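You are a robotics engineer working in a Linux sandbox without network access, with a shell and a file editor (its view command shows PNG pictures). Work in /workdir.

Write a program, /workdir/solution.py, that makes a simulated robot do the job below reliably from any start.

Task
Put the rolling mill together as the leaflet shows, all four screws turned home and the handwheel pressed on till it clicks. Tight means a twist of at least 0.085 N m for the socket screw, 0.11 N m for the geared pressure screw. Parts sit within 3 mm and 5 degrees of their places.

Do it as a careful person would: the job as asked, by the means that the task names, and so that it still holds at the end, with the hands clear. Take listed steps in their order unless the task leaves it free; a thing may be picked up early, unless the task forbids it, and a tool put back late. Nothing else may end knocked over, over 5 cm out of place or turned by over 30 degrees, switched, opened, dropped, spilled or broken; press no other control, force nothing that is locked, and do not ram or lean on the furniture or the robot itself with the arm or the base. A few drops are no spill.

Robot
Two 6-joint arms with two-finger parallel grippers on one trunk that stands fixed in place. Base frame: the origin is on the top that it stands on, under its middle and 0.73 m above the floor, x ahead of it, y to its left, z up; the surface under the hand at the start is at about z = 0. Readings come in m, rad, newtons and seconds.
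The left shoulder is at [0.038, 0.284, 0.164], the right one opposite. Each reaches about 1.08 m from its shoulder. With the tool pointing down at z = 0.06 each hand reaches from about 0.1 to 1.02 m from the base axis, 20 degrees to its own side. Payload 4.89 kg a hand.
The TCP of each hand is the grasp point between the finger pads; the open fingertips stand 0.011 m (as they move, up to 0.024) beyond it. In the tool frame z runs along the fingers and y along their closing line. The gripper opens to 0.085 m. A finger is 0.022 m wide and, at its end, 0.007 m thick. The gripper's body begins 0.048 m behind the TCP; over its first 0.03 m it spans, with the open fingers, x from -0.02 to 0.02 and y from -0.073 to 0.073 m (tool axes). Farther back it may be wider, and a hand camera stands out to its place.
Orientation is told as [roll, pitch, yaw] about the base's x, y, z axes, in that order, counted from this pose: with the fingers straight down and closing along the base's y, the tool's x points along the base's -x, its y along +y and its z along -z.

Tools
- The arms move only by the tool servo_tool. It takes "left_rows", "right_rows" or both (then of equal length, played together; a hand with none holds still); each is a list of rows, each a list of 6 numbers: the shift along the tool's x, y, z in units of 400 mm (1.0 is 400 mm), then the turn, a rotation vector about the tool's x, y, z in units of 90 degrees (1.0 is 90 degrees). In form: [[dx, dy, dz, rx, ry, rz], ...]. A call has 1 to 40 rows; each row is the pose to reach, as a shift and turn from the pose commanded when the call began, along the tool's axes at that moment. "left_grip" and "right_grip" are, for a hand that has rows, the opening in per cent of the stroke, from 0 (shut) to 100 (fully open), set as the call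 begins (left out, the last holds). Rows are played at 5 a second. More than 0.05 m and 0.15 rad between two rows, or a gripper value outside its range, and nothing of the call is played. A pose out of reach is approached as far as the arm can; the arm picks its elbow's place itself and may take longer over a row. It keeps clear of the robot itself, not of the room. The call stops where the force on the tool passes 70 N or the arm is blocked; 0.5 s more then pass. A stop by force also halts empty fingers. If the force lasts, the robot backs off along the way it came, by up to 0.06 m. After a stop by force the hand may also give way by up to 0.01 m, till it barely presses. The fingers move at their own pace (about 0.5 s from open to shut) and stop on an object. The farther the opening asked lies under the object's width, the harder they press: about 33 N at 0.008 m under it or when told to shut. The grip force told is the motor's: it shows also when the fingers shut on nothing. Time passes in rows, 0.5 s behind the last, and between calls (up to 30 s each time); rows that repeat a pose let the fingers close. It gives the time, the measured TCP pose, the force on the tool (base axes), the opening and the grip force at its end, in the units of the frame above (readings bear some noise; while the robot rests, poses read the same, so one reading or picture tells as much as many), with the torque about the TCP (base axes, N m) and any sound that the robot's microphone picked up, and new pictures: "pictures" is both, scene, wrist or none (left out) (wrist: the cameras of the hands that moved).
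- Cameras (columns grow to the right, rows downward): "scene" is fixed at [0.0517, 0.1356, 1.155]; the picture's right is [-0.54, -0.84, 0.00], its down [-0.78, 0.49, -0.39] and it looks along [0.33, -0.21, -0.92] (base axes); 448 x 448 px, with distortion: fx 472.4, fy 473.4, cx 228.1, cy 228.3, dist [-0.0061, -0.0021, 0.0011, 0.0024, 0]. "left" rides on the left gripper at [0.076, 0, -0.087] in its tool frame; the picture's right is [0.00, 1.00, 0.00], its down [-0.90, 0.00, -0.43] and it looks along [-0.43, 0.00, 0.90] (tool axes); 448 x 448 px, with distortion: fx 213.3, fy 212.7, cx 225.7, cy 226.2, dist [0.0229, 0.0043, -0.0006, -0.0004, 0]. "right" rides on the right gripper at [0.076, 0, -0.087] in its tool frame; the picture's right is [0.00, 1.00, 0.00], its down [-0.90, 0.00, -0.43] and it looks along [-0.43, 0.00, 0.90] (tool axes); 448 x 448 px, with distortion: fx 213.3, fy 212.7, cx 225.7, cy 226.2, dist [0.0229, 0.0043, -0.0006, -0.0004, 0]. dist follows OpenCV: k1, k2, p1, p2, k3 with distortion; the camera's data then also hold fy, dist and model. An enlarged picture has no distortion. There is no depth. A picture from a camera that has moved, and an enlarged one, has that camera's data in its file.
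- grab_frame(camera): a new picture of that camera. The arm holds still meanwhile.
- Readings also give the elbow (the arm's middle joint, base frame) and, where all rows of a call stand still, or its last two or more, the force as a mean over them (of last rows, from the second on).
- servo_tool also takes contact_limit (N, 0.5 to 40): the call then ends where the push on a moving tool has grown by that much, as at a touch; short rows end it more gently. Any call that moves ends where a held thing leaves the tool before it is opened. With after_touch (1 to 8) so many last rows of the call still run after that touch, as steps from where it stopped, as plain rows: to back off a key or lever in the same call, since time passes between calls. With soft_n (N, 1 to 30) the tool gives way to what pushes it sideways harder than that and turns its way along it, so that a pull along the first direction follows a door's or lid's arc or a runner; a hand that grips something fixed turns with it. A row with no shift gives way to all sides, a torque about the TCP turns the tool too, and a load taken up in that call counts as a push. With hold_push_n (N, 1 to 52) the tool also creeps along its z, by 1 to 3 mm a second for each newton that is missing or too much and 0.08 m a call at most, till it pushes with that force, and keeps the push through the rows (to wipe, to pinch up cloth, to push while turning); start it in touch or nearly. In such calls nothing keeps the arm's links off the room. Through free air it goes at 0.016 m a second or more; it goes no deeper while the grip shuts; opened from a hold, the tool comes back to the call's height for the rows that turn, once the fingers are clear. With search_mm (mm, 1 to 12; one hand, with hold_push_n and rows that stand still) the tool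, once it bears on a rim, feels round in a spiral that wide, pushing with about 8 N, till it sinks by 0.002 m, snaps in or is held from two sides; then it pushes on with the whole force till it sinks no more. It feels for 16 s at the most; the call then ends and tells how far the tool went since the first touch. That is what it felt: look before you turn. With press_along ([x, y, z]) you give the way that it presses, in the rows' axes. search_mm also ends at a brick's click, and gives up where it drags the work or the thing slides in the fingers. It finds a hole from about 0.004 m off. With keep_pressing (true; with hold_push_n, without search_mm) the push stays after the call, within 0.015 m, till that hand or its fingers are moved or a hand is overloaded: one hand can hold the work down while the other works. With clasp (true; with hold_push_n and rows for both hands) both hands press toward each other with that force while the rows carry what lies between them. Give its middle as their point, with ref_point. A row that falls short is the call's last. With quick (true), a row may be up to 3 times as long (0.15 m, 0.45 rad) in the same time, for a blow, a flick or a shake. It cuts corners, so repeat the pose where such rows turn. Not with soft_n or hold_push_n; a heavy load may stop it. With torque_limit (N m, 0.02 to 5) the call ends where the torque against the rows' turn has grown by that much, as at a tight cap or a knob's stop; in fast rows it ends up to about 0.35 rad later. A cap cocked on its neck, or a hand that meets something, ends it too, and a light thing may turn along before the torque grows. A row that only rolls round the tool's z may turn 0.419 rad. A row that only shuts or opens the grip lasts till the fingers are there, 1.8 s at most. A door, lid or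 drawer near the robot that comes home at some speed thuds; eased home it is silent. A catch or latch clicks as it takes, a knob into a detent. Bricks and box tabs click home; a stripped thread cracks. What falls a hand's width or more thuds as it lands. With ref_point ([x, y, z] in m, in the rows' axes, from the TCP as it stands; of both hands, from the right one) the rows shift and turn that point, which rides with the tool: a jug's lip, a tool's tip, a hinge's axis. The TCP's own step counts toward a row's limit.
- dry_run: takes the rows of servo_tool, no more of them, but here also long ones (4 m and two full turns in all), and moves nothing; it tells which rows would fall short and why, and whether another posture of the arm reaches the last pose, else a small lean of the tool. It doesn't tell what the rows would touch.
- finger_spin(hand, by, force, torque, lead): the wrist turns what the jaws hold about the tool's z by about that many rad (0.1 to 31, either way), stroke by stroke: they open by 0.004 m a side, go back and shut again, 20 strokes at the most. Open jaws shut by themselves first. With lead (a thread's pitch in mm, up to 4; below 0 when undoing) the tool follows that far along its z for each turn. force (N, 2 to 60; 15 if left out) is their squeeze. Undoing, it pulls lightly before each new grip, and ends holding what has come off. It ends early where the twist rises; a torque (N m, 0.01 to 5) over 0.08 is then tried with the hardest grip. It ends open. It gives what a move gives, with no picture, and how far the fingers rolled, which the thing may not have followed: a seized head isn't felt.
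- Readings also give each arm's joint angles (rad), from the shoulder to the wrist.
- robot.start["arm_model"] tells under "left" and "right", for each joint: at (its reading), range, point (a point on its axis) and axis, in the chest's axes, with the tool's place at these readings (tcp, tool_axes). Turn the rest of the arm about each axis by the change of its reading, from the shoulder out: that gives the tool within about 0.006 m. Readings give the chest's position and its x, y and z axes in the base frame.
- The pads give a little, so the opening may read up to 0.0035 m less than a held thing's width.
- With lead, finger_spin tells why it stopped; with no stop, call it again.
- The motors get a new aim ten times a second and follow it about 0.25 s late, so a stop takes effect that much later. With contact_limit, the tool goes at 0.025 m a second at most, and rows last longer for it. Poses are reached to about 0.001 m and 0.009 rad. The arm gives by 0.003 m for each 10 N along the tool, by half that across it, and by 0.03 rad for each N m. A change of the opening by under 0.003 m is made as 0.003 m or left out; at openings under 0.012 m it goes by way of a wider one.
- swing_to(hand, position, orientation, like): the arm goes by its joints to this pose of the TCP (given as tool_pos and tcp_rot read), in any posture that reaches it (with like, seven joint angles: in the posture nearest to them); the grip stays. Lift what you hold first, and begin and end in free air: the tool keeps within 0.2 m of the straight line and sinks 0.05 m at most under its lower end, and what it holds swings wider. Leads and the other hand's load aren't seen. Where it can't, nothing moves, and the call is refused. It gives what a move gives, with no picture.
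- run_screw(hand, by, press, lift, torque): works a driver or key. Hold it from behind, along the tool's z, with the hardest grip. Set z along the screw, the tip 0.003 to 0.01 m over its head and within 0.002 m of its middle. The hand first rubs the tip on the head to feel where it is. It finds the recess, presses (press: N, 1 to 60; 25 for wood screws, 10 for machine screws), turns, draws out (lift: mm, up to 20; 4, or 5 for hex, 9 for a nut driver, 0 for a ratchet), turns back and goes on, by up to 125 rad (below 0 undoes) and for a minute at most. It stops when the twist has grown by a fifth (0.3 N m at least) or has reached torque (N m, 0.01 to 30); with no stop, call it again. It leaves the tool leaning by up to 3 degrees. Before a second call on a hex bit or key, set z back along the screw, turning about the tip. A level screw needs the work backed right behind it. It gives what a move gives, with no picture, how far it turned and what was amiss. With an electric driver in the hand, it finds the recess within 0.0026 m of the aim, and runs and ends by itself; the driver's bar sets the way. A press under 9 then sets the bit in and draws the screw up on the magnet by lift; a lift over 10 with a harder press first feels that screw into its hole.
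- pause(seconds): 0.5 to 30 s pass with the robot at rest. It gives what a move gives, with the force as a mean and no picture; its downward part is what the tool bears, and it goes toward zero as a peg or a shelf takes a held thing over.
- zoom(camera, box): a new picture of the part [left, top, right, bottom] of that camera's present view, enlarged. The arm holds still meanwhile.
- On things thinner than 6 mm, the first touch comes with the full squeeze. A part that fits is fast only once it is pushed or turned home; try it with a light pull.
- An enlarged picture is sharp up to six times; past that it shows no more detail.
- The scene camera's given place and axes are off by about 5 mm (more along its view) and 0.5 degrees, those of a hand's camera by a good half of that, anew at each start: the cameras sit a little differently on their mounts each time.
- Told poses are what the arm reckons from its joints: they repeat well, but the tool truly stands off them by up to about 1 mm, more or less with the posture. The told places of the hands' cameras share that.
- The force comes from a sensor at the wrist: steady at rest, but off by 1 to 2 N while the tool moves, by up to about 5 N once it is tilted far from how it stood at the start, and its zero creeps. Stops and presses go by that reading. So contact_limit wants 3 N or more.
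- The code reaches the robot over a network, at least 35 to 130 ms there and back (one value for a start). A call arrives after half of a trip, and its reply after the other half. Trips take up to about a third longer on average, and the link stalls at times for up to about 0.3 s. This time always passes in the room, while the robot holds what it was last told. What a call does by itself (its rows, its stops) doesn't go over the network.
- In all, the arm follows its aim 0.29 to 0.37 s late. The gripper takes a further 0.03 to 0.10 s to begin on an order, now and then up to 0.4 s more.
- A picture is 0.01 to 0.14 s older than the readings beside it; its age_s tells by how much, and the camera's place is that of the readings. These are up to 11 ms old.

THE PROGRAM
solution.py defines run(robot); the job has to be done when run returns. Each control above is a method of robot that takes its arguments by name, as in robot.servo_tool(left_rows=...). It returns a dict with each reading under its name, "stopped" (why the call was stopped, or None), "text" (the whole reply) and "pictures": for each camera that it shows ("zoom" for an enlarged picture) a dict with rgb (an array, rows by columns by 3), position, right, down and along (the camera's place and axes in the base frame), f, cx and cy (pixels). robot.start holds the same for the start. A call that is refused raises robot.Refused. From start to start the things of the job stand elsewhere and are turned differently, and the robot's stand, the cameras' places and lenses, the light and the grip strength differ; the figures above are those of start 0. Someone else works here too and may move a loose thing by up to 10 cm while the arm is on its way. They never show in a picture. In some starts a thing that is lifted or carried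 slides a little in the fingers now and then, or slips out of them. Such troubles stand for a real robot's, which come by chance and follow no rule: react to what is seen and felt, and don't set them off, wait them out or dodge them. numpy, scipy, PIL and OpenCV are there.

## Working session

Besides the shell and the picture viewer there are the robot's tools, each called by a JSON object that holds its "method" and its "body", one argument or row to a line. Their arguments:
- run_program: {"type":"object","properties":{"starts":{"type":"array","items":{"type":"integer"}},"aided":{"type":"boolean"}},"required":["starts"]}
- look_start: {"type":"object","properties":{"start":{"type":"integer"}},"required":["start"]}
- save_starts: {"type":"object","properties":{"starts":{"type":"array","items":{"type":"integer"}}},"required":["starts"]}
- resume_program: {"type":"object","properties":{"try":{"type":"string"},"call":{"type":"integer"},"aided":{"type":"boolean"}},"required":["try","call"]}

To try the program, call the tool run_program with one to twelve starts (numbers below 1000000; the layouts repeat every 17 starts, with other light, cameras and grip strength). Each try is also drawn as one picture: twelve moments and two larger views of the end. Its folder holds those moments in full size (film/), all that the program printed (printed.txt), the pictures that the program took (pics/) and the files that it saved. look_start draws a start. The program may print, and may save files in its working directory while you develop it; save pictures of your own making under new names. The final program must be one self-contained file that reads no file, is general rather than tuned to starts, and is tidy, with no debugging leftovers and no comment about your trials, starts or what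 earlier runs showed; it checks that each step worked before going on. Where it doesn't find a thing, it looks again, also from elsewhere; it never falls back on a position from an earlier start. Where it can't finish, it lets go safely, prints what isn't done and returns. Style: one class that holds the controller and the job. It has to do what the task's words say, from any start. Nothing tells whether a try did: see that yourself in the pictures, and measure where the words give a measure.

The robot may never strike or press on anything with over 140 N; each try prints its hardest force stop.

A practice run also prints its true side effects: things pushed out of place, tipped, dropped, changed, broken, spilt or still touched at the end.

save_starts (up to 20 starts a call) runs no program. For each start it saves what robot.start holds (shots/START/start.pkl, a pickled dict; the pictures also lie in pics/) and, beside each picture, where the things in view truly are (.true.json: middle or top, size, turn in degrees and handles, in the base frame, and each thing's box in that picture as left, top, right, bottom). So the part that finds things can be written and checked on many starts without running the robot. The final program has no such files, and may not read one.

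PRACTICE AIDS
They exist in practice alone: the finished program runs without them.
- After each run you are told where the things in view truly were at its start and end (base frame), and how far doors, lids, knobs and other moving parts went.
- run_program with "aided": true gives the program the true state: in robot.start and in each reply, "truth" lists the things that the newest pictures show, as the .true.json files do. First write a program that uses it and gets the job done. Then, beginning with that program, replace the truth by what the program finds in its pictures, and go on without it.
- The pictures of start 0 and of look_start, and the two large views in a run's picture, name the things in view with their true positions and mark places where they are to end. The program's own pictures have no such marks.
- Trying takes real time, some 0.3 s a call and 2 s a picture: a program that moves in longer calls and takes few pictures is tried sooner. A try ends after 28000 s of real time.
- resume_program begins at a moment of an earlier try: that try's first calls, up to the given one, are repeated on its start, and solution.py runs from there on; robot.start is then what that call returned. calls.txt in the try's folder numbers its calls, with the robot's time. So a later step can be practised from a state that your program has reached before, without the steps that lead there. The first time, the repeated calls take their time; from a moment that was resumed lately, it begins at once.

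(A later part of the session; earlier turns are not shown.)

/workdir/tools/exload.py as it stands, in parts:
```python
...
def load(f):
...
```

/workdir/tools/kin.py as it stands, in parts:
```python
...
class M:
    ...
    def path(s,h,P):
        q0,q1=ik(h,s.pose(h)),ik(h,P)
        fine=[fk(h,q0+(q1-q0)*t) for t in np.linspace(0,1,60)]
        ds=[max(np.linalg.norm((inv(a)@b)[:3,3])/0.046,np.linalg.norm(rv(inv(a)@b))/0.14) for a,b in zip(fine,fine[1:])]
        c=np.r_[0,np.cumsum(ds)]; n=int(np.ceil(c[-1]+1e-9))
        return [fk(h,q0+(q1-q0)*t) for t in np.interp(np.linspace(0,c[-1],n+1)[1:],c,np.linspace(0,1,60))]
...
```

{"method": "run_program", "body": {
  "starts": [102,103,106,118]
}}

```text
start 102: the program ran to its end; ended at 1645 s after 1064 calls; force stops 0; side effects: none; picture: runs/042_start102/film.png
truly, at the start (base frame, m): bronze bearing middle [0.157, -0.01, 0.009], turned -71.0 degrees; bronze bearing middle [0.642, 0.243, 0.009], turned 86.0 degrees; white nylon saddle middle [0.504, 0.103, 0.019], turned -78.0 degrees; white nylon saddle middle [0.551, 0.254, 0.019], turned 110.0 degrees; black pressure block middle [0.248, 0.007, 0.009], turned 166.0 degrees; black pressure block middle [0.476, -0.03, 0.009], turned -135.0 degrees; long roller middle [0.278, 0.149, 0.031], turned -177.0 degrees; short roller middle [0.349, 0.164, 0.031], turned -177.0 degrees; red gear guard middle [0.456, 0.237, 0.059], turned 13.0 degrees; blue bridge middle [0.197, -0.094, 0.02], turned 166.0 degrees; geared tee handle middle [0.397, -0.439, 0.027], turned -169.0 degrees; socket screw middle [0.389, -0.324, 0.01], turned -174.0 degrees; socket screw middle [0.224, -0.173, 0.004], turned -175.0 degrees; geared pressure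 screw middle [0.31, -0.074, 0.021], turned -76.0 degrees; geared pressure screw middle [0.491, -0.154, 0.021], turned 51.0 degrees; black handwheel middle [0.462, -0.292, 0.053], turned 1.0 degrees
truly, at the end (base frame, m): bronze bearing middle [0.378, -0.128, 0.057], turned -90.0 degrees; bronze bearing middle [0.378, -0.032, 0.057], turned 90.0 degrees; white nylon saddle middle [0.378, -0.032, 0.085], turned -90.0 degrees; white nylon saddle middle [0.378, -0.127, 0.085], turned 90.0 degrees; black pressure block middle [0.378, -0.032, 0.112], turned 90.0 degrees; black pressure block middle [0.378, -0.127, 0.112], turned -90.0 degrees; long roller middle [0.378, -0.084, 0.066], turned -180.0 degrees; short roller middle [0.378, -0.074, 0.103], turned -180.0 degrees; red gear guard middle [0.379, -0.009, 0.071], turned -90.0 degrees; blue bridge middle [0.378, -0.08, 0.147], turned -90.0 degrees; geared tee handle middle [0.378, -0.08, 0.172], turned 90.0 degrees; geared pressure screw middle [0.378, -0.127, 0.143], turned -105.0 degrees; geared pressure screw middle [0.378, -0.033, 0.143], turned 50.0 degrees; black handwheel middle [0.379, -0.154, 0.066], turned -180.0 degrees; yellow hex key middle [0.462, -0.437, 0.064], turned -89.0 degrees; large petal ring middle [0.298, 0.48, 0.066], turned -90.0 degrees
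The bearing is fitted.
The bearing is fitted.
The long roller is fitted.
The saddle is fitted.
The saddle is fitted.
The short roller is fitted.
The block is fitted.
The block is fitted.
The guard is fitted.
The bridge is fitted.
The socket screw is fitted.
trying again: the socket screw is not where it was
trying again: the fingers missed the socket screw
trying again: the socket screw is not where it was
The socket screw is fitted.
The geared screw is fitted.
The geared screw is fitted.
The tee is fitted.
The wheel is fitted.
The rolling mill is put together.

start 103: the program ran to its end; ended at 1469 s after 1002 calls; force stops 0; side effects: none; picture: runs/042_start103/film.png
truly, at the start (base frame, m): bronze bearing middle [0.481, -0.404, 0.009], turned -176.0 degrees; bronze bearing middle [0.467, -0.323, 0.009], turned 108.0 degrees; white nylon saddle middle [0.452, -0.197, 0.019], turned 108.0 degrees; white nylon saddle middle [0.695, -0.239, 0.019], turned -116.0 degrees; black pressure block middle [0.273, -0.42, 0.009], turned -162.0 degrees; black pressure block middle [0.162, -0.53, 0.009], turned -102.0 degrees; long roller middle [0.198, -0.24, 0.031], turned 154.0 degrees; short roller middle [0.268, -0.262, 0.031], turned 154.0 degrees; red gear guard middle [0.468, -0.547, 0.059], turned -170.0 degrees; blue bridge middle [0.303, -0.654, 0.034], turned -117.0 degrees; geared tee handle middle [0.416, -0.877, 0.025], turned -180.0 degrees; socket screw middle [0.458, -0.609, 0.008], turned 44.0 degrees; socket screw middle [0.198, -0.85, 0.004], turned -103.0 degrees; geared pressure screw middle [0.165, -0.641, 0.021], turned -103.0 degrees; geared pressure screw middle [0.24, -0.537, 0.021], turned 149.0 degrees; black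 handwheel middle [0.481, -0.68, 0.053], turned 0.0 degrees
truly, at the end (base frame, m): bronze bearing middle [0.378, -0.527, 0.057], turned 90.0 degrees; bronze bearing middle [0.378, -0.432, 0.057], turned 90.0 degrees; white nylon saddle middle [0.378, -0.432, 0.085], turned 90.0 degrees; white nylon saddle middle [0.378, -0.528, 0.085], turned 90.0 degrees; black pressure block middle [0.378, -0.433, 0.112], turned -90.0 degrees; black pressure block middle [0.378, -0.527, 0.112], turned -90.0 degrees; long roller middle [0.378, -0.484, 0.066], turned -180.0 degrees; short roller middle [0.378, -0.474, 0.103], turned 0.0 degrees; red gear guard middle [0.379, -0.41, 0.071], turned -90.0 degrees; blue bridge middle [0.378, -0.48, 0.147], turned 90.0 degrees; geared tee handle middle [0.378, -0.48, 0.172], turned 90.0 degrees; socket screw middle [0.353, -0.433, 0.132], turned -6.0 degrees; geared pressure screw middle [0.378, -0.433, 0.143], turned -46.0 degrees; geared pressure screw middle [0.378, -0.527, 0.143], turned 145.0 degrees; black handwheel middle [0.378, -0.554, 0.066], turned -180.0 degrees; yellow hex key middle [0.479, -0.826, 0.064], turned -90.0 degrees
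The bearing is fitted.
The bearing is fitted.
The long roller is fitted.
The saddle is fitted.
The saddle is fitted.
The short roller is fitted.
The block is fitted.
The block is fitted.
The guard is fitted.
The bridge is fitted.
The socket screw is fitted.
trying again: the socket screw is not where it was
trying again: the socket screw is not turned home
The socket screw is fitted.
The geared screw is fitted.
The geared screw is fitted.
The tee is fitted.
The wheel is fitted.
The rolling mill is put together.

start 106: the program ran to its end; ended at 1651 s after 1010 calls; force stops 0; side effects: none; picture: runs/042_start106/film.png
truly, at the start (base frame, m): bronze bearing middle [0.466, 0.149, 0.009], turned -58.0 degrees; bronze bearing middle [0.571, -0.056, 0.009], turned -153.0 degrees; white nylon saddle middle [0.073, -0.062, 0.019], turned -111.0 degrees; white nylon saddle middle [0.489, 0.027, 0.019], turned -42.0 degrees; black pressure block middle [0.644, -0.042, 0.009], turned 2.0 degrees; black pressure block middle [0.579, 0.023, 0.009], turned -91.0 degrees; long roller middle [0.306, -0.037, 0.031], turned -174.0 degrees; short roller middle [0.377, -0.019, 0.031], turned -174.0 degrees; red gear guard middle [0.487, -0.178, 0.059], turned 101.0 degrees; blue bridge middle [0.224, -0.237, 0.02], turned -17.0 degrees; geared tee handle middle [0.114, -0.542, 0.021], turned 180.0 degrees; socket screw middle [0.514, -0.408, 0.01], turned -73.0 degrees; socket screw middle [0.486, -0.402, 0.007], turned 67.0 degrees; geared pressure screw middle [0.235, -0.382, 0.021], turned -101.0 degrees; geared pressure screw middle [0.459, -0.556, 0.027], turned 108.0 degrees; black handwheel middle [0.481, -0.48, 0.053], turned 0.0 degrees
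truly, at the end (base frame, m): bronze bearing middle [0.378, -0.232, 0.057], turned 90.0 degrees; bronze bearing middle [0.378, -0.327, 0.057], turned -90.0 degrees; white nylon saddle middle [0.378, -0.327, 0.085], turned 90.0 degrees; white nylon saddle middle [0.378, -0.232, 0.085], turned 90.0 degrees; black pressure block middle [0.378, -0.327, 0.112], turned 91.0 degrees; black pressure block middle [0.378, -0.233, 0.112], turned -90.0 degrees; long roller middle [0.378, -0.284, 0.066], turned -180.0 degrees; short roller middle [0.378, -0.273, 0.103], turned -180.0 degrees; red gear guard middle [0.378, -0.209, 0.071], turned -90.0 degrees; blue bridge middle [0.378, -0.28, 0.147], turned -90.0 degrees; geared tee handle middle [0.378, -0.28, 0.172], turned 90.0 degrees; socket screw middle [0.353, -0.233, 0.132], turned -13.0 degrees; geared pressure screw middle [0.378, -0.327, 0.143], turned -36.0 degrees; geared pressure screw middle [0.378, -0.233, 0.143], turned 65.0 degrees; black handwheel middle [0.379, -0.354, 0.066], turned -180.0 degrees; yellow hex key middle [0.479, -0.625, 0.064], turned -90.0 degrees
trying again: the bearing slipped out
The bearing is fitted.
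The bearing is fitted.
The long roller is fitted.
The saddle is fitted.
The saddle is fitted.
The short roller is fitted.
The block is fitted.
The block is fitted.
The guard is fitted.
The bridge is fitted.
The socket screw is fitted.
The socket screw is fitted.
The geared screw is fitted.
The geared screw is fitted.
The tee is fitted.
The wheel is fitted.
The rolling mill is put together.

start 118: the program ran to its end; ended at 1293 s after 879 calls; force stops 0; side effects: none; picture: runs/042_start118/film.png
truly, at the start (base frame, m): bronze bearing middle [0.451, 0.245, 0.009], turned 77.0 degrees; bronze bearing middle [0.603, 0.204, 0.009], turned -149.0 degrees; white nylon saddle middle [0.251, -0.137, 0.019], turned 178.0 degrees; white nylon saddle middle [0.535, 0.152, 0.019], turned -133.0 degrees; black pressure block middle [0.477, 0.029, 0.009], turned -36.0 degrees; black pressure block middle [0.46, 0.315, 0.009], turned -90.0 degrees; long roller middle [0.272, 0.176, 0.031], turned -179.0 degrees; short roller middle [0.343, 0.188, 0.031], turned -179.0 degrees; red gear guard middle [0.538, 0.243, 0.059], turned -5.0 degrees; blue bridge middle [0.238, -0.29, 0.025], turned 107.0 degrees; geared tee handle middle [0.406, -0.453, 0.027], turned -42.0 degrees; socket screw middle [0.45, -0.33, 0.01], turned 163.0 degrees; socket screw middle [0.517, -0.199, 0.007], turned 121.0 degrees; geared pressure screw middle [0.444, -0.127, 0.021], turned 126.0 degrees; geared pressure screw middle [0.326, -0.166, 0.014], turned 166.0 degrees; black handwheel middle [0.481, -0.28, 0.053], turned 0.0 degrees
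truly, at the end (base frame, m): bronze bearing middle [0.378, -0.032, 0.057], turned 90.0 degrees; bronze bearing middle [0.378, -0.127, 0.057], turned -90.0 degrees; white nylon saddle middle [0.378, -0.032, 0.085], turned 90.0 degrees; white nylon saddle middle [0.378, -0.127, 0.085], turned -90.0 degrees; black pressure block middle [0.378, -0.127, 0.112], turned 90.0 degrees; black pressure block middle [0.378, -0.032, 0.112], turned -90.0 degrees; long roller middle [0.378, -0.084, 0.066], turned -180.0 degrees; short roller middle [0.378, -0.074, 0.103], turned -180.0 degrees; red gear guard middle [0.378, -0.009, 0.071], turned -90.0 degrees; blue bridge middle [0.378, -0.08, 0.147], turned 90.0 degrees; geared tee handle middle [0.379, -0.08, 0.172], turned -90.0 degrees; socket screw middle [0.403, -0.127, 0.132], turned 41.0 degrees; geared pressure screw middle [0.378, -0.033, 0.143], turned 111.0 degrees; geared pressure screw middle [0.378, -0.127, 0.143], turned 122.0 degrees; black handwheel middle [0.378, -0.154, 0.066], turned -180.0 degrees; yellow hex key middle [0.479, -0.426, 0.064], turned -90.0 degrees
The bearing is fitted.
The bearing is fitted.
The long roller is fitted.
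The saddle is fitted.
The saddle is fitted.
The short roller is fitted.
The block is fitted.
The block is fitted.
The guard is fitted.
The bridge is fitted.
The socket screw is fitted.
The socket screw is fitted.
The geared screw is fitted.
The geared screw is fitted.
The tee is fitted.
The wheel is fitted.
The rolling mill is put together.
```

```bash
cd /workdir; rm -rf /tmp/src_042; cp -r src /tmp/src_042; cp solution.py /tmp/solution_042.py; cat tools/pl.py; cat tools/mont.py; ls runs/042_start102; ls runs/042_start102/pics | tail -5; tail -22 runs/042_start102/calls.txt | cut -c1-160
```

```text
import sys,glob,json,os
d=sys.argv[1]; L=sorted(glob.glob(d+'/pics/*_zoom.json'),key=lambda f:int(os.path.basename(f).split('_')[0]))
calls=[l.split() for l in open(d+'/calls.txt')]; Z=[c for c in calls if c[3]=='zoom']
print(len(L),len(Z))
a,b=int(sys.argv[2]),int(sys.argv[3])
for f,c in zip(L,Z):
    if a<=int(c[0])<=b:
        j=json.load(open(f))
        if len(sys.argv)>4 and j['position'][2]>0.5: continue
        print(c[0],c[1],os.path.basename(f)[:-10],[round(v,3) for v in j['position']],[round(v,2) for v in j['along']],round(j['f']))
import sys
from PIL import Image
def mont(files,out,cols,scale=1.0):
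    ims=[Image.open(f).convert('RGB') for f in files]
    w=int(max(i.width for i in ims)*scale);h=int(max(i.height for i in ims)*scale)
    rows=(len(ims)+cols-1)//cols
    M=Image.new('RGB',(w*cols,h*rows))
    for k,i in enumerate(ims):
        M.paste(i.resize((int(i.width*scale),int(i.height*scale)),Image.LANCZOS),((k%cols)*w,(k//cols)*h))
    M.save(out)
if __name__=='__main__':
    mont(sys.argv[4:],sys.argv[1],int(sys.argv[2]),float(sys.argv[3]))
calls.txt
film
film.png
pics
printed.txt
solution.py
993_zoom.png
998_zoom.json
998_zoom.png
999_zoom.json
999_zoom.png
1043 1613.7 s servo_tool
1044 1616.1 s servo_tool
1045 1617.3 s servo_tool
1046 1618.7 s servo_tool
1047 1619.9 s servo_tool
1048 1621.9 s servo_tool
1049 1623.1 s servo_tool
1050 1623.2 s zoom
1051 1623.4 s zoom
1052 1624.7 s servo_tool
1053 1624.8 s dry_run
1054 1629.2 s servo_tool
1055 1631.2 s servo_tool
1056 1633.5 s servo_tool
1057 1637.4 s servo_tool
1058 1638.5 s servo_tool
1059 1638.6 s zoom
1060 1638.8 s zoom
1061 1639.0 s dry_run
1062 1640.0 s servo_tool
1063 1640.2 s dry_run
1064 1644.6 s servo_tool
```

```bash
cd /workdir && cat > tools/endshots.py <<'E'
# endshots.py rundir:frame_y ... -> /tmp/end.png : last close-ups of both socket screws, the geared screws, tee and the wheel
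import sys,glob,json,os,numpy as np,cv2
from PIL import Image
rows=[]
for arg in sys.argv[1:]:
    d,fy=arg.split(':'); fy=float(fy)
    L=sorted(glob.glob(d+'/pics/*_zoom.json'),key=lambda f:int(os.path.basename(f).split('_')[0]))
    J=[json.load(open(f)) for f in L]; row=[]
    for t,r in (((0.353,fy+0.047,0.132),0.03),((0.403,fy-0.047,0.132),0.03),((0.378,fy,0.172),0.09),((0.378,fy-0.076,0.0655),0.09)):
        pick=None
        for f,j in zip(L,J):
            v=np.array(t)-j['position']; z=v@j['along']; x=j['cx']+j['f']*(v@j['right'])/z; y=j['cy']+j['f']*(v@j['down'])/z
            half=224*z/j['f']
            if z>0 and np.hypot(x-224,y-224)*z/j['f']<0.008 and half<r+0.012: pick=f
        im=cv2.imread(pick[:-5]+'.png') if pick else np.zeros((448,448,3),np.uint8)
        im=cv2.resize(im,(340,340),interpolation=cv2.INTER_AREA)
        cv2.putText(im,d.split('_')[-1]+' '+(os.path.basename(pick)[:-10] if pick else ''),(4,16),0,0.55,(0,255,255),1); row.append(im)
    rows.append(np.hstack(row))
cv2.imwrite('/tmp/end.png',np.vstack(rows))
E
python tools/endshots.py runs/042_start102:-0.08 runs/042_start103:-0.48 runs/042_start106:-0.28 runs/042_start118:-0.08
```

```text
(no output)
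```

View /tmp/end.png

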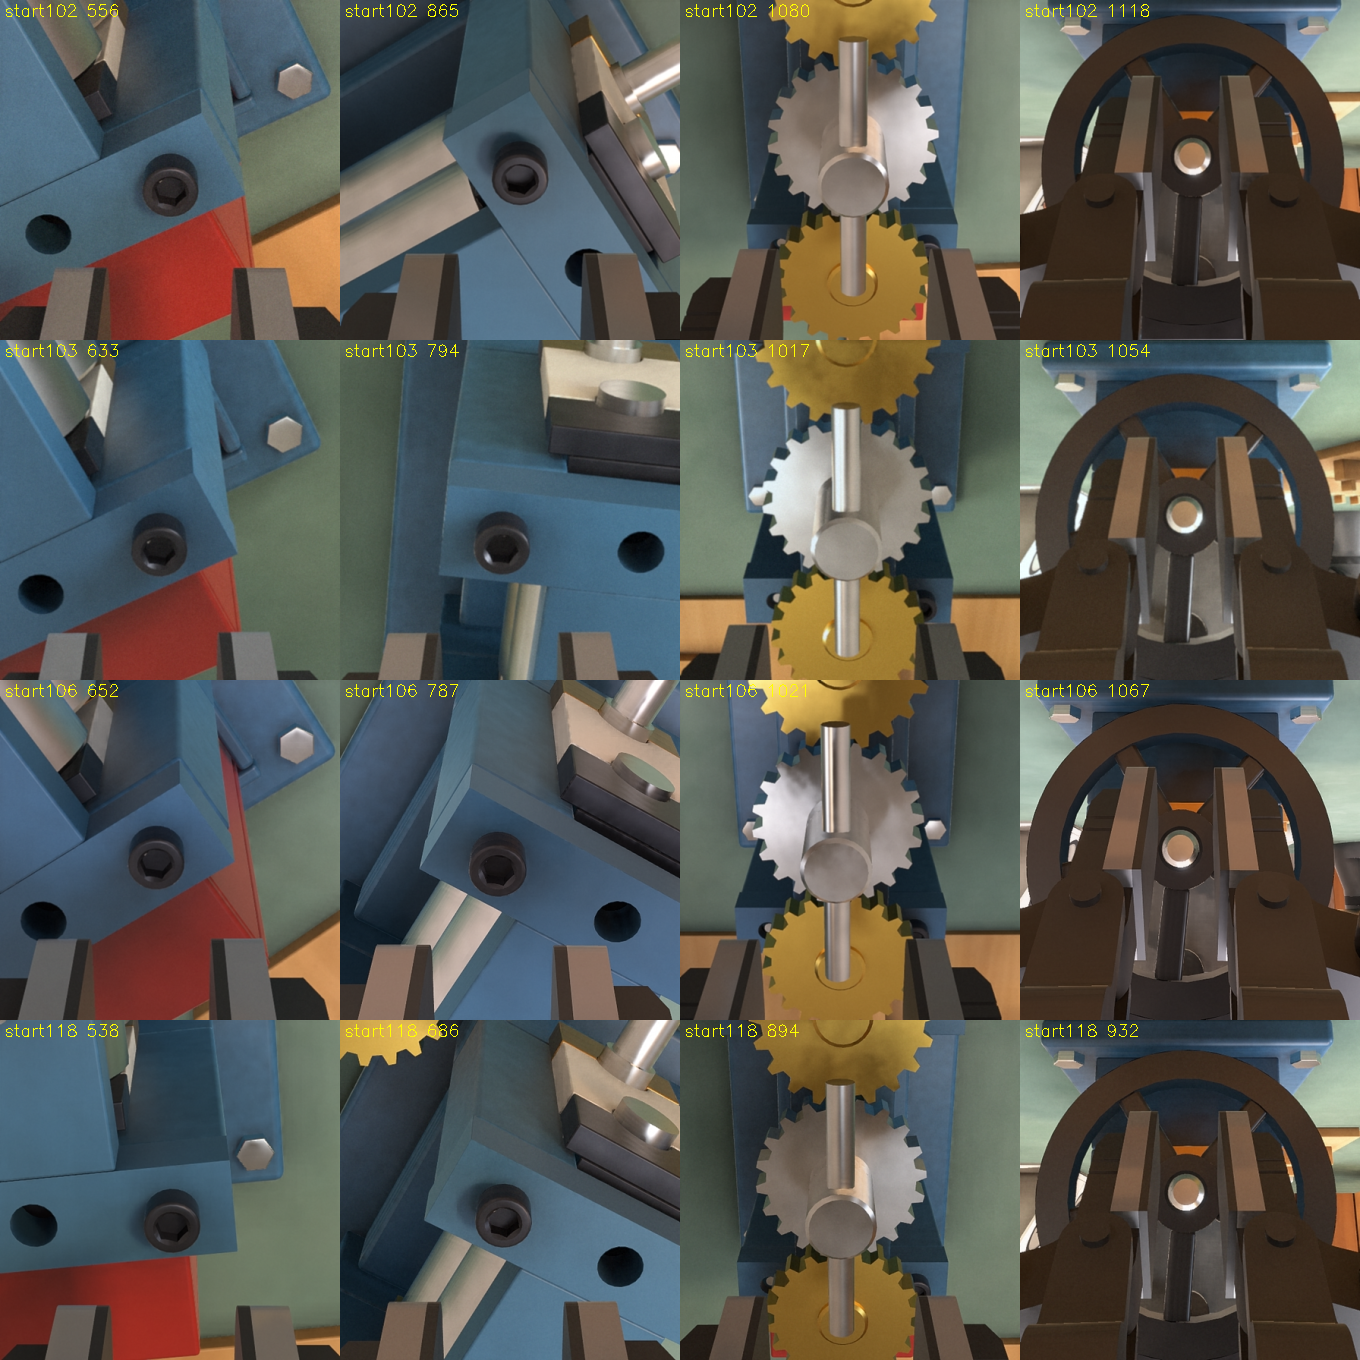

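{"method": "run_program", "body": {
  "starts": [105,107,109,117]
}}

```text
start 105: the program ran to its end; ended at 1410 s after 906 calls; force stops 0; side effects: none; picture: runs/043_start105/film.png
truly, at the start (base frame, m): bronze bearing middle [0.406, 0.19, 0.009], turned 77.0 degrees; bronze bearing middle [0.675, 0.253, 0.009], turned 77.0 degrees; white nylon saddle middle [0.626, 0.195, 0.019], turned -97.0 degrees; white nylon saddle middle [0.467, 0.158, 0.019], turned 60.0 degrees; black pressure block middle [0.501, -0.088, 0.009], turned 0.0 degrees; black pressure block middle [0.317, 0.111, 0.009], turned 166.0 degrees; long roller middle [0.145, 0.075, 0.031], turned 156.0 degrees; short roller middle [0.215, 0.056, 0.031], turned 156.0 degrees; red gear guard middle [0.326, 0.217, 0.059], turned -8.0 degrees; blue bridge middle [0.233, -0.194, 0.02], turned 57.0 degrees; geared tee handle middle [0.318, -0.402, 0.027], turned -132.0 degrees; geared pressure screw middle [0.399, -0.469, 0.021], turned -5.0 degrees; geared pressure screw middle [0.445, -0.334, 0.027], turned 41.0 degrees; black handwheel middle [0.481, -0.28, 0.053], turned 0.0 degrees; yellow hex key middle [0.477, -0.425, 0.064], turned -90.0 degrees; rolling mill leaflet middle [0.642, -0.1, 0.133], turned -90.0 degrees
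truly, at the end (base frame, m): bronze bearing middle [0.378, -0.032, 0.057], turned -90.0 degrees; bronze bearing middle [0.378, -0.127, 0.057], turned -90.0 degrees; white nylon saddle middle [0.378, -0.127, 0.085], turned -90.0 degrees; white nylon saddle middle [0.378, -0.032, 0.085], turned -90.0 degrees; black pressure block middle [0.378, -0.033, 0.112], turned -90.0 degrees; black pressure block middle [0.378, -0.127, 0.112], turned 90.0 degrees; long roller middle [0.378, -0.084, 0.066], turned 180.0 degrees; short roller middle [0.378, -0.074, 0.103], turned -180.0 degrees; red gear guard middle [0.377, -0.009, 0.071], turned -90.0 degrees; blue bridge middle [0.378, -0.08, 0.147], turned 90.0 degrees; geared tee handle middle [0.378, -0.08, 0.172], turned 90.0 degrees; geared pressure screw middle [0.377, -0.127, 0.143], turned 7.0 degrees; geared pressure screw middle [0.378, -0.033, 0.143], turned -63.0 degrees; black handwheel middle [0.378, -0.154, 0.066], turned 180.0 degrees; lotus leaflet middle [0.617, 0.52, 0.133], turned -90.0 degrees
The bearing is fitted.
The bearing is fitted.
The long roller is fitted.
The saddle is fitted.
The saddle is fitted.
The short roller is fitted.
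The block is fitted.
The block is fitted.
The guard is fitted.
The bridge is fitted.
The socket screw is fitted.
The socket screw is fitted.
The geared screw is fitted.
The geared screw is fitted.
The tee is fitted.
The wheel is fitted.
The rolling mill is put together.

start 107: the program ran to its end; ended at 1321 s after 888 calls; force stops 0; side effects: none; picture: runs/043_start107/film.png
truly, at the start (base frame, m): bronze bearing middle [0.149, -0.129, 0.009], turned 158.0 degrees; bronze bearing middle [0.548, 0.05, 0.009], turned -178.0 degrees; white nylon saddle middle [0.456, -0.092, 0.019], turned 114.0 degrees; white nylon saddle middle [0.497, -0.16, 0.019], turned -63.0 degrees; black pressure block middle [0.482, -0.281, 0.009], turned 42.0 degrees; black pressure block middle [0.264, -0.258, 0.009], turned -6.0 degrees; long roller middle [0.257, -0.029, 0.031], turned -179.0 degrees; short roller middle [0.329, -0.017, 0.031], turned -179.0 degrees; red gear guard middle [0.269, -0.198, 0.059], turned -65.0 degrees; blue bridge middle [0.243, -0.43, 0.029], turned -53.0 degrees; geared tee handle middle [0.431, -0.373, 0.021], turned 102.0 degrees; socket screw middle [0.194, -0.212, 0.004], turned 158.0 degrees; socket screw middle [0.438, -0.686, 0.004], turned 7.0 degrees; geared pressure screw middle [0.142, -0.55, 0.021], turned 15.0 degrees; geared pressure screw middle [0.256, -0.606, 0.027], turned 10.0 degrees; black handwheel middle [0.481, -0.48, 0.053], turned 0.0 degrees
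truly, at the end (base frame, m): bronze bearing middle [0.378, -0.327, 0.057], turned 90.0 degrees; bronze bearing middle [0.378, -0.232, 0.057], turned 90.0 degrees; white nylon saddle middle [0.378, -0.232, 0.085], turned 90.0 degrees; white nylon saddle middle [0.378, -0.327, 0.085], turned 90.0 degrees; black pressure block middle [0.378, -0.233, 0.112], turned -90.0 degrees; black pressure block middle [0.378, -0.327, 0.112], turned 90.0 degrees; long roller middle [0.378, -0.284, 0.066], turned -180.0 degrees; short roller middle [0.378, -0.274, 0.103], turned -180.0 degrees; red gear guard middle [0.379, -0.209, 0.071], turned -90.0 degrees; blue bridge middle [0.378, -0.28, 0.147], turned -90.0 degrees; geared tee handle middle [0.378, -0.28, 0.172], turned 90.0 degrees; socket screw middle [0.353, -0.233, 0.132], turned -13.0 degrees; geared pressure screw middle [0.378, -0.327, 0.143], turned 76.0 degrees; geared pressure screw middle [0.378, -0.233, 0.143], turned 71.0 degrees; black handwheel middle [0.379, -0.354, 0.066], turned -180.0 degrees; yellow hex key middle [0.479, -0.626, 0.064], turned -90.0 degrees
trying again: the fingers missed the bearing
trying again: the bearing is not where it was
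The bearing is fitted.
The bearing is fitted.
The long roller is fitted.
The saddle is fitted.
The saddle is fitted.
The short roller is fitted.
The block is fitted.
The block is fitted.
The guard is fitted.
The bridge is fitted.
The socket screw is fitted.
The socket screw is fitted.
The geared screw is fitted.
The geared screw is fitted.
The tee is fitted.
The wheel is fitted.
The rolling mill is put together.

start 109: the program ran to its end; ended at 1481 s after 958 calls; force stops 0; side effects: none; picture: runs/043_start109/film.png
truly, at the start (base frame, m): bronze bearing middle [0.461, 0.126, 0.009], turned 15.0 degrees; bronze bearing middle [0.547, 0.246, 0.009], turned -6.0 degrees; white nylon saddle middle [0.431, 0.351, 0.019], turned -98.0 degrees; white nylon saddle middle [0.627, 0.116, 0.019], turned -63.0 degrees; black pressure block middle [0.098, 0.064, 0.009], turned -161.0 degrees; black pressure block middle [0.213, -0.105, 0.009], turned 101.0 degrees; long roller middle [0.305, 0.147, 0.031], turned -168.0 degrees; short roller middle [0.374, 0.173, 0.031], turned -168.0 degrees; red gear guard middle [0.615, 0.253, 0.059], turned 61.0 degrees; blue bridge middle [0.474, -0.149, 0.029], turned 169.0 degrees; geared tee handle middle [0.392, -0.458, 0.027], turned 127.0 degrees; socket screw middle [0.181, -0.378, 0.004], turned -128.0 degrees; socket screw middle [0.473, -0.317, 0.01], turned -38.0 degrees; geared pressure screw middle [0.08, -0.164, 0.021], turned -122.0 degrees; geared pressure screw middle [0.346, -0.282, 0.027], turned 143.0 degrees; black handwheel middle [0.481, -0.28, 0.053], turned 0.0 degrees
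truly, at the end (base frame, m): bronze bearing middle [0.378, -0.032, 0.057], turned 90.0 degrees; bronze bearing middle [0.378, -0.127, 0.057], turned -90.0 degrees; white nylon saddle middle [0.378, -0.127, 0.085], turned 90.0 degrees; white nylon saddle middle [0.378, -0.032, 0.085], turned -90.0 degrees; black pressure block middle [0.378, -0.127, 0.112], turned 90.0 degrees; black pressure block middle [0.378, -0.033, 0.112], turned -90.0 degrees; long roller middle [0.378, -0.084, 0.066], turned -180.0 degrees; short roller middle [0.379, -0.074, 0.103], turned -180.0 degrees; red gear guard middle [0.378, -0.009, 0.071], turned -90.0 degrees; blue bridge middle [0.378, -0.08, 0.147], turned -90.0 degrees; geared tee handle middle [0.379, -0.08, 0.172], turned 90.0 degrees; geared pressure screw middle [0.378, -0.127, 0.143], turned 169.0 degrees; geared pressure screw middle [0.379, -0.033, 0.143], turned -55.0 degrees; black handwheel middle [0.378, -0.154, 0.066], turned -180.0 degrees; yellow hex key middle [0.479, -0.426, 0.064], turned -90.0 degrees; silver petal ring middle [0.298, 0.48, 0.074], turned -67.0 degrees
The bearing is fitted.
The bearing is fitted.
The long roller is fitted.
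The saddle is fitted.
The saddle is fitted.
The short roller is fitted.
The block is fitted.
The block is fitted.
The guard is fitted.
The bridge is fitted.
The socket screw is fitted.
The socket screw is fitted.
The geared screw is fitted.
The geared screw is fitted.
The tee is fitted.
The wheel is fitted.
The rolling mill is put together.

start 117: the program ran to its end; ended at 1577 s after 1044 calls; force stops 0; side effects: none; picture: runs/043_start117/film.png
truly, at the start (base frame, m): bronze bearing middle [0.403, 0.217, 0.009], turned 1.0 degrees; bronze bearing middle [0.525, 0.168, 0.009], turned 102.0 degrees; white nylon saddle middle [0.702, 0.24, 0.019], turned -127.0 degrees; white nylon saddle middle [0.46, 0.052, 0.019], turned -83.0 degrees; black pressure block middle [0.675, 0.171, 0.009], turned 145.0 degrees; black pressure block middle [0.219, 0.0, 0.009], turned 33.0 degrees; long roller middle [0.212, 0.159, 0.031], turned 178.0 degrees; short roller middle [0.284, 0.168, 0.031], turned 178.0 degrees; red gear guard middle [0.557, 0.236, 0.059], turned 86.0 degrees; blue bridge middle [0.202, -0.42, 0.02], turned 84.0 degrees; geared tee handle middle [0.323, -0.458, 0.027], turned -27.0 degrees; socket screw middle [0.314, -0.213, 0.01], turned 83.0 degrees; socket screw middle [0.283, -0.06, 0.004], turned -121.0 degrees; geared pressure screw middle [0.493, -0.148, 0.021], turned 140.0 degrees; geared pressure screw middle [0.13, -0.132, 0.021], turned 79.0 degrees; black handwheel middle [0.481, -0.28, 0.053], turned 0.0 degrees
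truly, at the end (base frame, m): bronze bearing middle [0.378, -0.032, 0.057], turned -90.0 degrees; bronze bearing middle [0.378, -0.127, 0.057], turned 90.0 degrees; white nylon saddle middle [0.378, -0.127, 0.085], turned -90.0 degrees; white nylon saddle middle [0.378, -0.032, 0.085], turned -90.0 degrees; black pressure block middle [0.378, -0.127, 0.112], turned -90.0 degrees; black pressure block middle [0.378, -0.032, 0.112], turned 90.0 degrees; long roller middle [0.378, -0.084, 0.066], turned -180.0 degrees; short roller middle [0.378, -0.074, 0.103], turned 0.0 degrees; red gear guard middle [0.378, -0.009, 0.071], turned -90.0 degrees; blue bridge middle [0.378, -0.08, 0.147], turned 90.0 degrees; geared tee handle middle [0.378, -0.08, 0.172], turned 90.0 degrees; socket screw middle [0.353, -0.033, 0.132], turned 2.0 degrees; socket screw middle [0.403, -0.127, 0.132], turned 53.0 degrees; geared pressure screw middle [0.378, -0.033, 0.143], turned 36.0 degrees; geared pressure screw middle [0.378, -0.127, 0.143], turned -29.0 degrees; black handwheel middle [0.378, -0.154, 0.066], turned -180.0 degrees
The bearing is fitted.
The bearing is fitted.
The long roller is fitted.
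The saddle is fitted.
The saddle is fitted.
The short roller is fitted.
The block is fitted.
The block is fitted.
The guard is fitted.
trying again: the bridge slipped out
The bridge is fitted.
The socket screw is fitted.
The socket screw is fitted.
The geared screw is fitted.
The geared screw is fitted.
The tee is fitted.
The wheel is fitted.
The rolling mill is put together.
```

```bash
cd /workdir && md5sum solution.py; ls runs | tail -5; python tools/endshots.py runs/043_start105:-0.08 runs/043_start107:-0.28 runs/043_start109:-0.08 runs/043_start117:-0.08
```

```text
e9a36430c7fdd45d7fb847d9c1bda8c1  solution.py
042_start118
043_start105
043_start107
043_start109
043_start117
```

View /tmp/end.png

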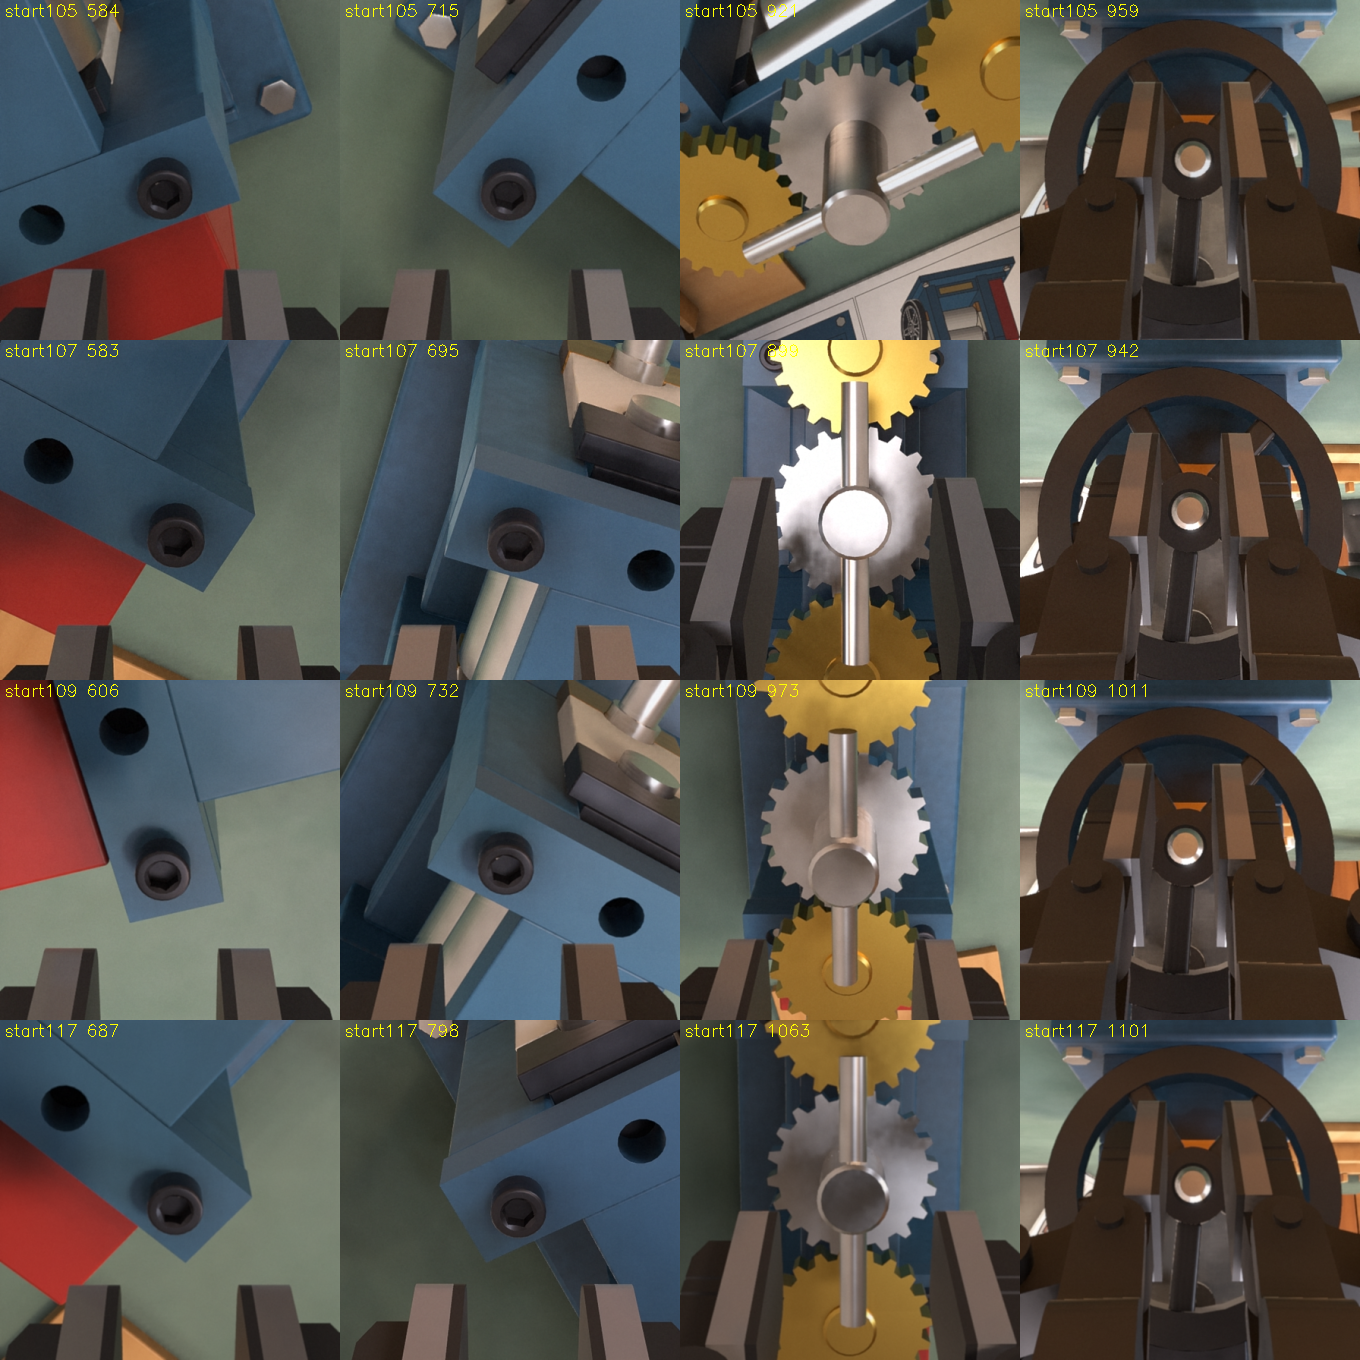

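{"method": "run_program", "body": {
  "starts": [111,113,114,115]
}}

```text
start 111: the program ran to its end; ended at 1348 s after 924 calls; force stops 0; side effects: none; picture: runs/044_start111/film.png
truly, at the start (base frame, m): bronze bearing middle [0.503, 0.216, 0.009], turned 0.0 degrees; white nylon saddle middle [0.5, 0.128, 0.019], turned 0.0 degrees; white nylon saddle middle [0.566, 0.173, 0.019], turned 16.0 degrees; black pressure block middle [0.435, 0.114, 0.009], turned -132.0 degrees; black pressure block middle [0.486, 0.044, 0.009], turned 117.0 degrees; long roller middle [0.276, 0.147, 0.031], turned 178.0 degrees; short roller middle [0.348, 0.156, 0.031], turned 178.0 degrees; red gear guard middle [0.677, 0.189, 0.059], turned 124.0 degrees; blue bridge middle [0.267, -0.058, 0.026], turned 126.0 degrees; geared tee handle middle [0.475, -0.149, 0.021], turned 29.0 degrees; socket screw middle [0.433, -0.443, 0.01], turned -169.0 degrees; socket screw middle [0.427, -0.319, 0.01], turned 54.0 degrees; geared pressure screw middle [0.361, -0.442, 0.027], turned -155.0 degrees; black handwheel middle [0.481, -0.28, 0.053], turned 0.0 degrees; yellow hex key middle [0.479, -0.426, 0.064], turned -90.0 degrees; rolling mill leaflet middle [0.642, -0.1, 0.133], turned -90.0 degrees
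truly, at the end (base frame, m): bronze bearing middle [0.378, -0.032, 0.057], turned -90.0 degrees; bronze bearing middle [0.378, -0.127, 0.057], turned -90.0 degrees; white nylon saddle middle [0.378, -0.032, 0.085], turned -90.0 degrees; white nylon saddle middle [0.378, -0.127, 0.085], turned 90.0 degrees; black pressure block middle [0.378, -0.032, 0.112], turned -90.0 degrees; black pressure block middle [0.378, -0.127, 0.112], turned -90.0 degrees; long roller middle [0.378, -0.084, 0.066], turned -180.0 degrees; short roller middle [0.378, -0.075, 0.103], turned -180.0 degrees; red gear guard middle [0.378, -0.009, 0.071], turned -90.0 degrees; blue bridge middle [0.378, -0.08, 0.147], turned 90.0 degrees; geared tee handle middle [0.378, -0.081, 0.172], turned -90.0 degrees; geared pressure screw middle [0.378, -0.033, 0.143], turned -65.0 degrees; geared pressure screw middle [0.378, -0.127, 0.143], turned 62.0 degrees; black handwheel middle [0.378, -0.154, 0.066], turned -180.0 degrees; pearl thumb nut middle [0.298, 0.48, 0.121], turned -90.0 degrees; jade seed pod middle [0.298, 0.48, 0.101], turned -90.0 degrees
The bearing is fitted.
The bearing is fitted.
The long roller is fitted.
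The saddle is fitted.
The saddle is fitted.
The short roller is fitted.
trying again: the block slipped out
The block is fitted.
The block is fitted.
The guard is fitted.
The bridge is fitted.
The socket screw is fitted.
The socket screw is fitted.
The geared screw is fitted.
The geared screw is fitted.
The tee is fitted.
The wheel is fitted.
The rolling mill is put together.

start 113: the program ran to its end; ended at 1406 s after 934 calls; force stops 0; side effects: none; picture: runs/044_start113/film.png
truly, at the start (base frame, m): bronze bearing middle [0.583, 0.199, 0.009], turned 162.0 degrees; bronze bearing middle [0.462, 0.108, 0.009], turned 167.0 degrees; white nylon saddle middle [0.394, 0.026, 0.019], turned 48.0 degrees; white nylon saddle middle [0.434, 0.19, 0.019], turned 42.0 degrees; black pressure block middle [0.221, -0.108, 0.009], turned 29.0 degrees; black pressure block middle [0.482, 0.275, 0.009], turned 105.0 degrees; long roller middle [0.17, 0.112, 0.031], turned 147.0 degrees; short roller middle [0.237, 0.082, 0.031], turned 147.0 degrees; red gear guard middle [0.652, 0.149, 0.059], turned -11.0 degrees; blue bridge middle [0.254, -0.384, 0.029], turned -148.0 degrees; geared tee handle middle [0.315, -0.53, 0.025], turned 175.0 degrees; socket screw middle [0.293, -0.048, 0.004], turned 158.0 degrees; socket screw middle [0.446, -0.229, 0.004], turned 15.0 degrees; geared pressure screw middle [0.183, -0.193, 0.021], turned 99.0 degrees; geared pressure screw middle [0.489, -0.172, 0.021], turned -104.0 degrees; black handwheel middle [0.481, -0.33, 0.053], turned 0.0 degrees
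truly, at the end (base frame, m): bronze bearing middle [0.378, -0.177, 0.057], turned 90.0 degrees; bronze bearing middle [0.378, -0.082, 0.057], turned 90.0 degrees; white nylon saddle middle [0.378, -0.177, 0.085], turned 90.0 degrees; white nylon saddle middle [0.378, -0.082, 0.085], turned -90.0 degrees; black pressure block middle [0.378, -0.177, 0.112], turned 90.0 degrees; black pressure block middle [0.378, -0.083, 0.112], turned 90.0 degrees; long roller middle [0.378, -0.134, 0.066], turned -180.0 degrees; short roller middle [0.378, -0.125, 0.103], turned -180.0 degrees; red gear guard middle [0.378, -0.059, 0.071], turned -90.0 degrees; blue bridge middle [0.378, -0.13, 0.147], turned -90.0 degrees; geared tee handle middle [0.378, -0.131, 0.172], turned -90.0 degrees; socket screw middle [0.353, -0.083, 0.132], turned -10.0 degrees; geared pressure screw middle [0.378, -0.177, 0.143], turned -10.0 degrees; geared pressure screw middle [0.378, -0.083, 0.143], turned 176.0 degrees; black handwheel middle [0.378, -0.204, 0.066], turned -180.0 degrees; yellow hex key middle [0.479, -0.476, 0.064], turned -90.0 degrees
The bearing is fitted.
The bearing is fitted.
The long roller is fitted.
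The saddle is fitted.
The saddle is fitted.
The short roller is fitted.
The block is fitted.
The block is fitted.
The guard is fitted.
The bridge is fitted.
trying again: the socket screw has slid too far in the fingers
The socket screw is fitted.
The socket screw is fitted.
The geared screw is fitted.
The geared screw is fitted.
The tee is fitted.
The wheel is fitted.
The rolling mill is put together.

start 114: the program ran to its end; ended at 1343 s after 879 calls; force stops 0; side effects: none; picture: runs/044_start114/film.png
truly, at the start (base frame, m): bronze bearing middle [0.481, -0.064, 0.009], turned -147.0 degrees; bronze bearing middle [0.498, 0.218, 0.009], turned -21.0 degrees; white nylon saddle middle [0.288, -0.135, 0.019], turned 173.0 degrees; white nylon saddle middle [0.58, 0.253, 0.019], turned 114.0 degrees; black pressure block middle [0.287, -0.006, 0.009], turned -4.0 degrees; black pressure block middle [0.64, 0.196, 0.009], turned -45.0 degrees; long roller middle [0.305, 0.15, 0.031], turned 172.0 degrees; short roller middle [0.378, 0.15, 0.031], turned 172.0 degrees; red gear guard middle [0.444, 0.316, 0.059], turned 49.0 degrees; blue bridge middle [0.188, -0.114, 0.02], turned -176.0 degrees; geared tee handle middle [0.105, -0.293, 0.021], turned 152.0 degrees; socket screw middle [0.283, -0.273, 0.01], turned 143.0 degrees; socket screw middle [0.481, -0.188, 0.004], turned -45.0 degrees; geared pressure screw middle [0.475, -0.343, 0.027], turned -173.0 degrees; black handwheel middle [0.481, -0.28, 0.053], turned 0.0 degrees; rolling mill leaflet middle [0.642, -0.1, 0.133], turned -90.0 degrees
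truly, at the end (base frame, m): bronze bearing middle [0.378, -0.032, 0.057], turned -90.0 degrees; bronze bearing middle [0.378, -0.127, 0.057], turned -90.0 degrees; white nylon saddle middle [0.378, -0.032, 0.085], turned 90.0 degrees; white nylon saddle middle [0.378, -0.127, 0.085], turned 90.0 degrees; black pressure block middle [0.378, -0.127, 0.112], turned -90.0 degrees; black pressure block middle [0.378, -0.033, 0.112], turned -89.0 degrees; long roller middle [0.378, -0.084, 0.066], turned 180.0 degrees; short roller middle [0.378, -0.074, 0.103], turned -180.0 degrees; red gear guard middle [0.378, -0.009, 0.071], turned -90.0 degrees; blue bridge middle [0.378, -0.08, 0.147], turned -90.0 degrees; geared tee handle middle [0.378, -0.08, 0.172], turned -90.0 degrees; socket screw middle [0.353, -0.033, 0.132], turned -15.0 degrees; socket screw middle [0.403, -0.127, 0.132], turned 3.0 degrees; geared pressure screw middle [0.378, -0.127, 0.143], turned 45.0 degrees; geared pressure screw middle [0.378, -0.033, 0.143], turned 78.0 degrees; black handwheel middle [0.378, -0.154, 0.066], turned 180.0 degrees
The bearing is fitted.
The bearing is fitted.
The long roller is fitted.
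The saddle is fitted.
The saddle is fitted.
The short roller is fitted.
The block is fitted.
The block is fitted.
The guard is fitted.
The bridge is fitted.
The socket screw is fitted.
The socket screw is fitted.
The geared screw is fitted.
The geared screw is fitted.
The tee is fitted.
The wheel is fitted.
The rolling mill is put together.

start 115: the program ran to its end; ended at 1478 s after 970 calls; force stops 0; side effects: none; picture: runs/044_start115/film.png
truly, at the start (base frame, m): bronze bearing middle [0.473, -0.03, 0.009], turned 102.0 degrees; bronze bearing middle [0.493, 0.108, 0.009], turned 87.0 degrees; white nylon saddle middle [0.642, 0.157, 0.019], turned 138.0 degrees; white nylon saddle middle [0.479, 0.247, 0.019], turned 129.0 degrees; black pressure block middle [0.212, -0.104, 0.009], turned 2.0 degrees; black pressure block middle [0.405, 0.183, 0.009], turned 48.0 degrees; long roller middle [0.205, 0.088, 0.031], turned -148.0 degrees; short roller middle [0.261, 0.135, 0.031], turned -148.0 degrees; red gear guard middle [0.604, 0.227, 0.059], turned 104.0 degrees; blue bridge middle [0.291, -0.228, 0.032], turned -113.0 degrees; geared tee handle middle [0.382, -0.472, 0.026], turned 129.0 degrees; socket screw middle [0.388, -0.179, 0.004], turned 159.0 degrees; socket screw middle [0.467, -0.374, 0.01], turned 65.0 degrees; geared pressure screw middle [0.184, -0.36, 0.021], turned -147.0 degrees; geared pressure screw middle [0.097, -0.101, 0.021], turned 136.0 degrees; black handwheel middle [0.481, -0.28, 0.053], turned 0.0 degrees
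truly, at the end (base frame, m): bronze bearing middle [0.378, -0.127, 0.057], turned 90.0 degrees; bronze bearing middle [0.378, -0.032, 0.057], turned 90.0 degrees; white nylon saddle middle [0.378, -0.127, 0.085], turned -90.0 degrees; white nylon saddle middle [0.378, -0.032, 0.085], turned -90.0 degrees; black pressure block middle [0.378, -0.127, 0.112], turned 90.0 degrees; black pressure block middle [0.378, -0.032, 0.112], turned 90.0 degrees; long roller middle [0.378, -0.084, 0.066], turned -180.0 degrees; short roller middle [0.378, -0.073, 0.103], turned 0.0 degrees; red gear guard middle [0.379, -0.009, 0.071], turned -90.0 degrees; blue bridge middle [0.378, -0.08, 0.147], turned 90.0 degrees; geared tee handle middle [0.378, -0.081, 0.172], turned -90.0 degrees; geared pressure screw middle [0.378, -0.127, 0.143], turned -54.0 degrees; geared pressure screw middle [0.378, -0.033, 0.143], turned 144.0 degrees; black handwheel middle [0.378, -0.154, 0.066], turned -180.0 degrees; gilt stamen crown middle [0.298, 0.48, 0.092], turned -67.0 degrees; small petal ring middle [0.298, 0.48, 0.083], turned -90.0 degrees
The bearing is fitted.
The bearing is fitted.
The long roller is fitted.
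The saddle is fitted.
The saddle is fitted.
The short roller is fitted.
trying again: the block slipped out
The block is fitted.
The block is fitted.
The guard is fitted.
The bridge is fitted.
The socket screw is fitted.
trying again: the fingers missed the socket screw
The socket screw is fitted.
The geared screw is fitted.
The geared screw is fitted.
The tee is fitted.
The wheel is fitted.
The rolling mill is put together.
```

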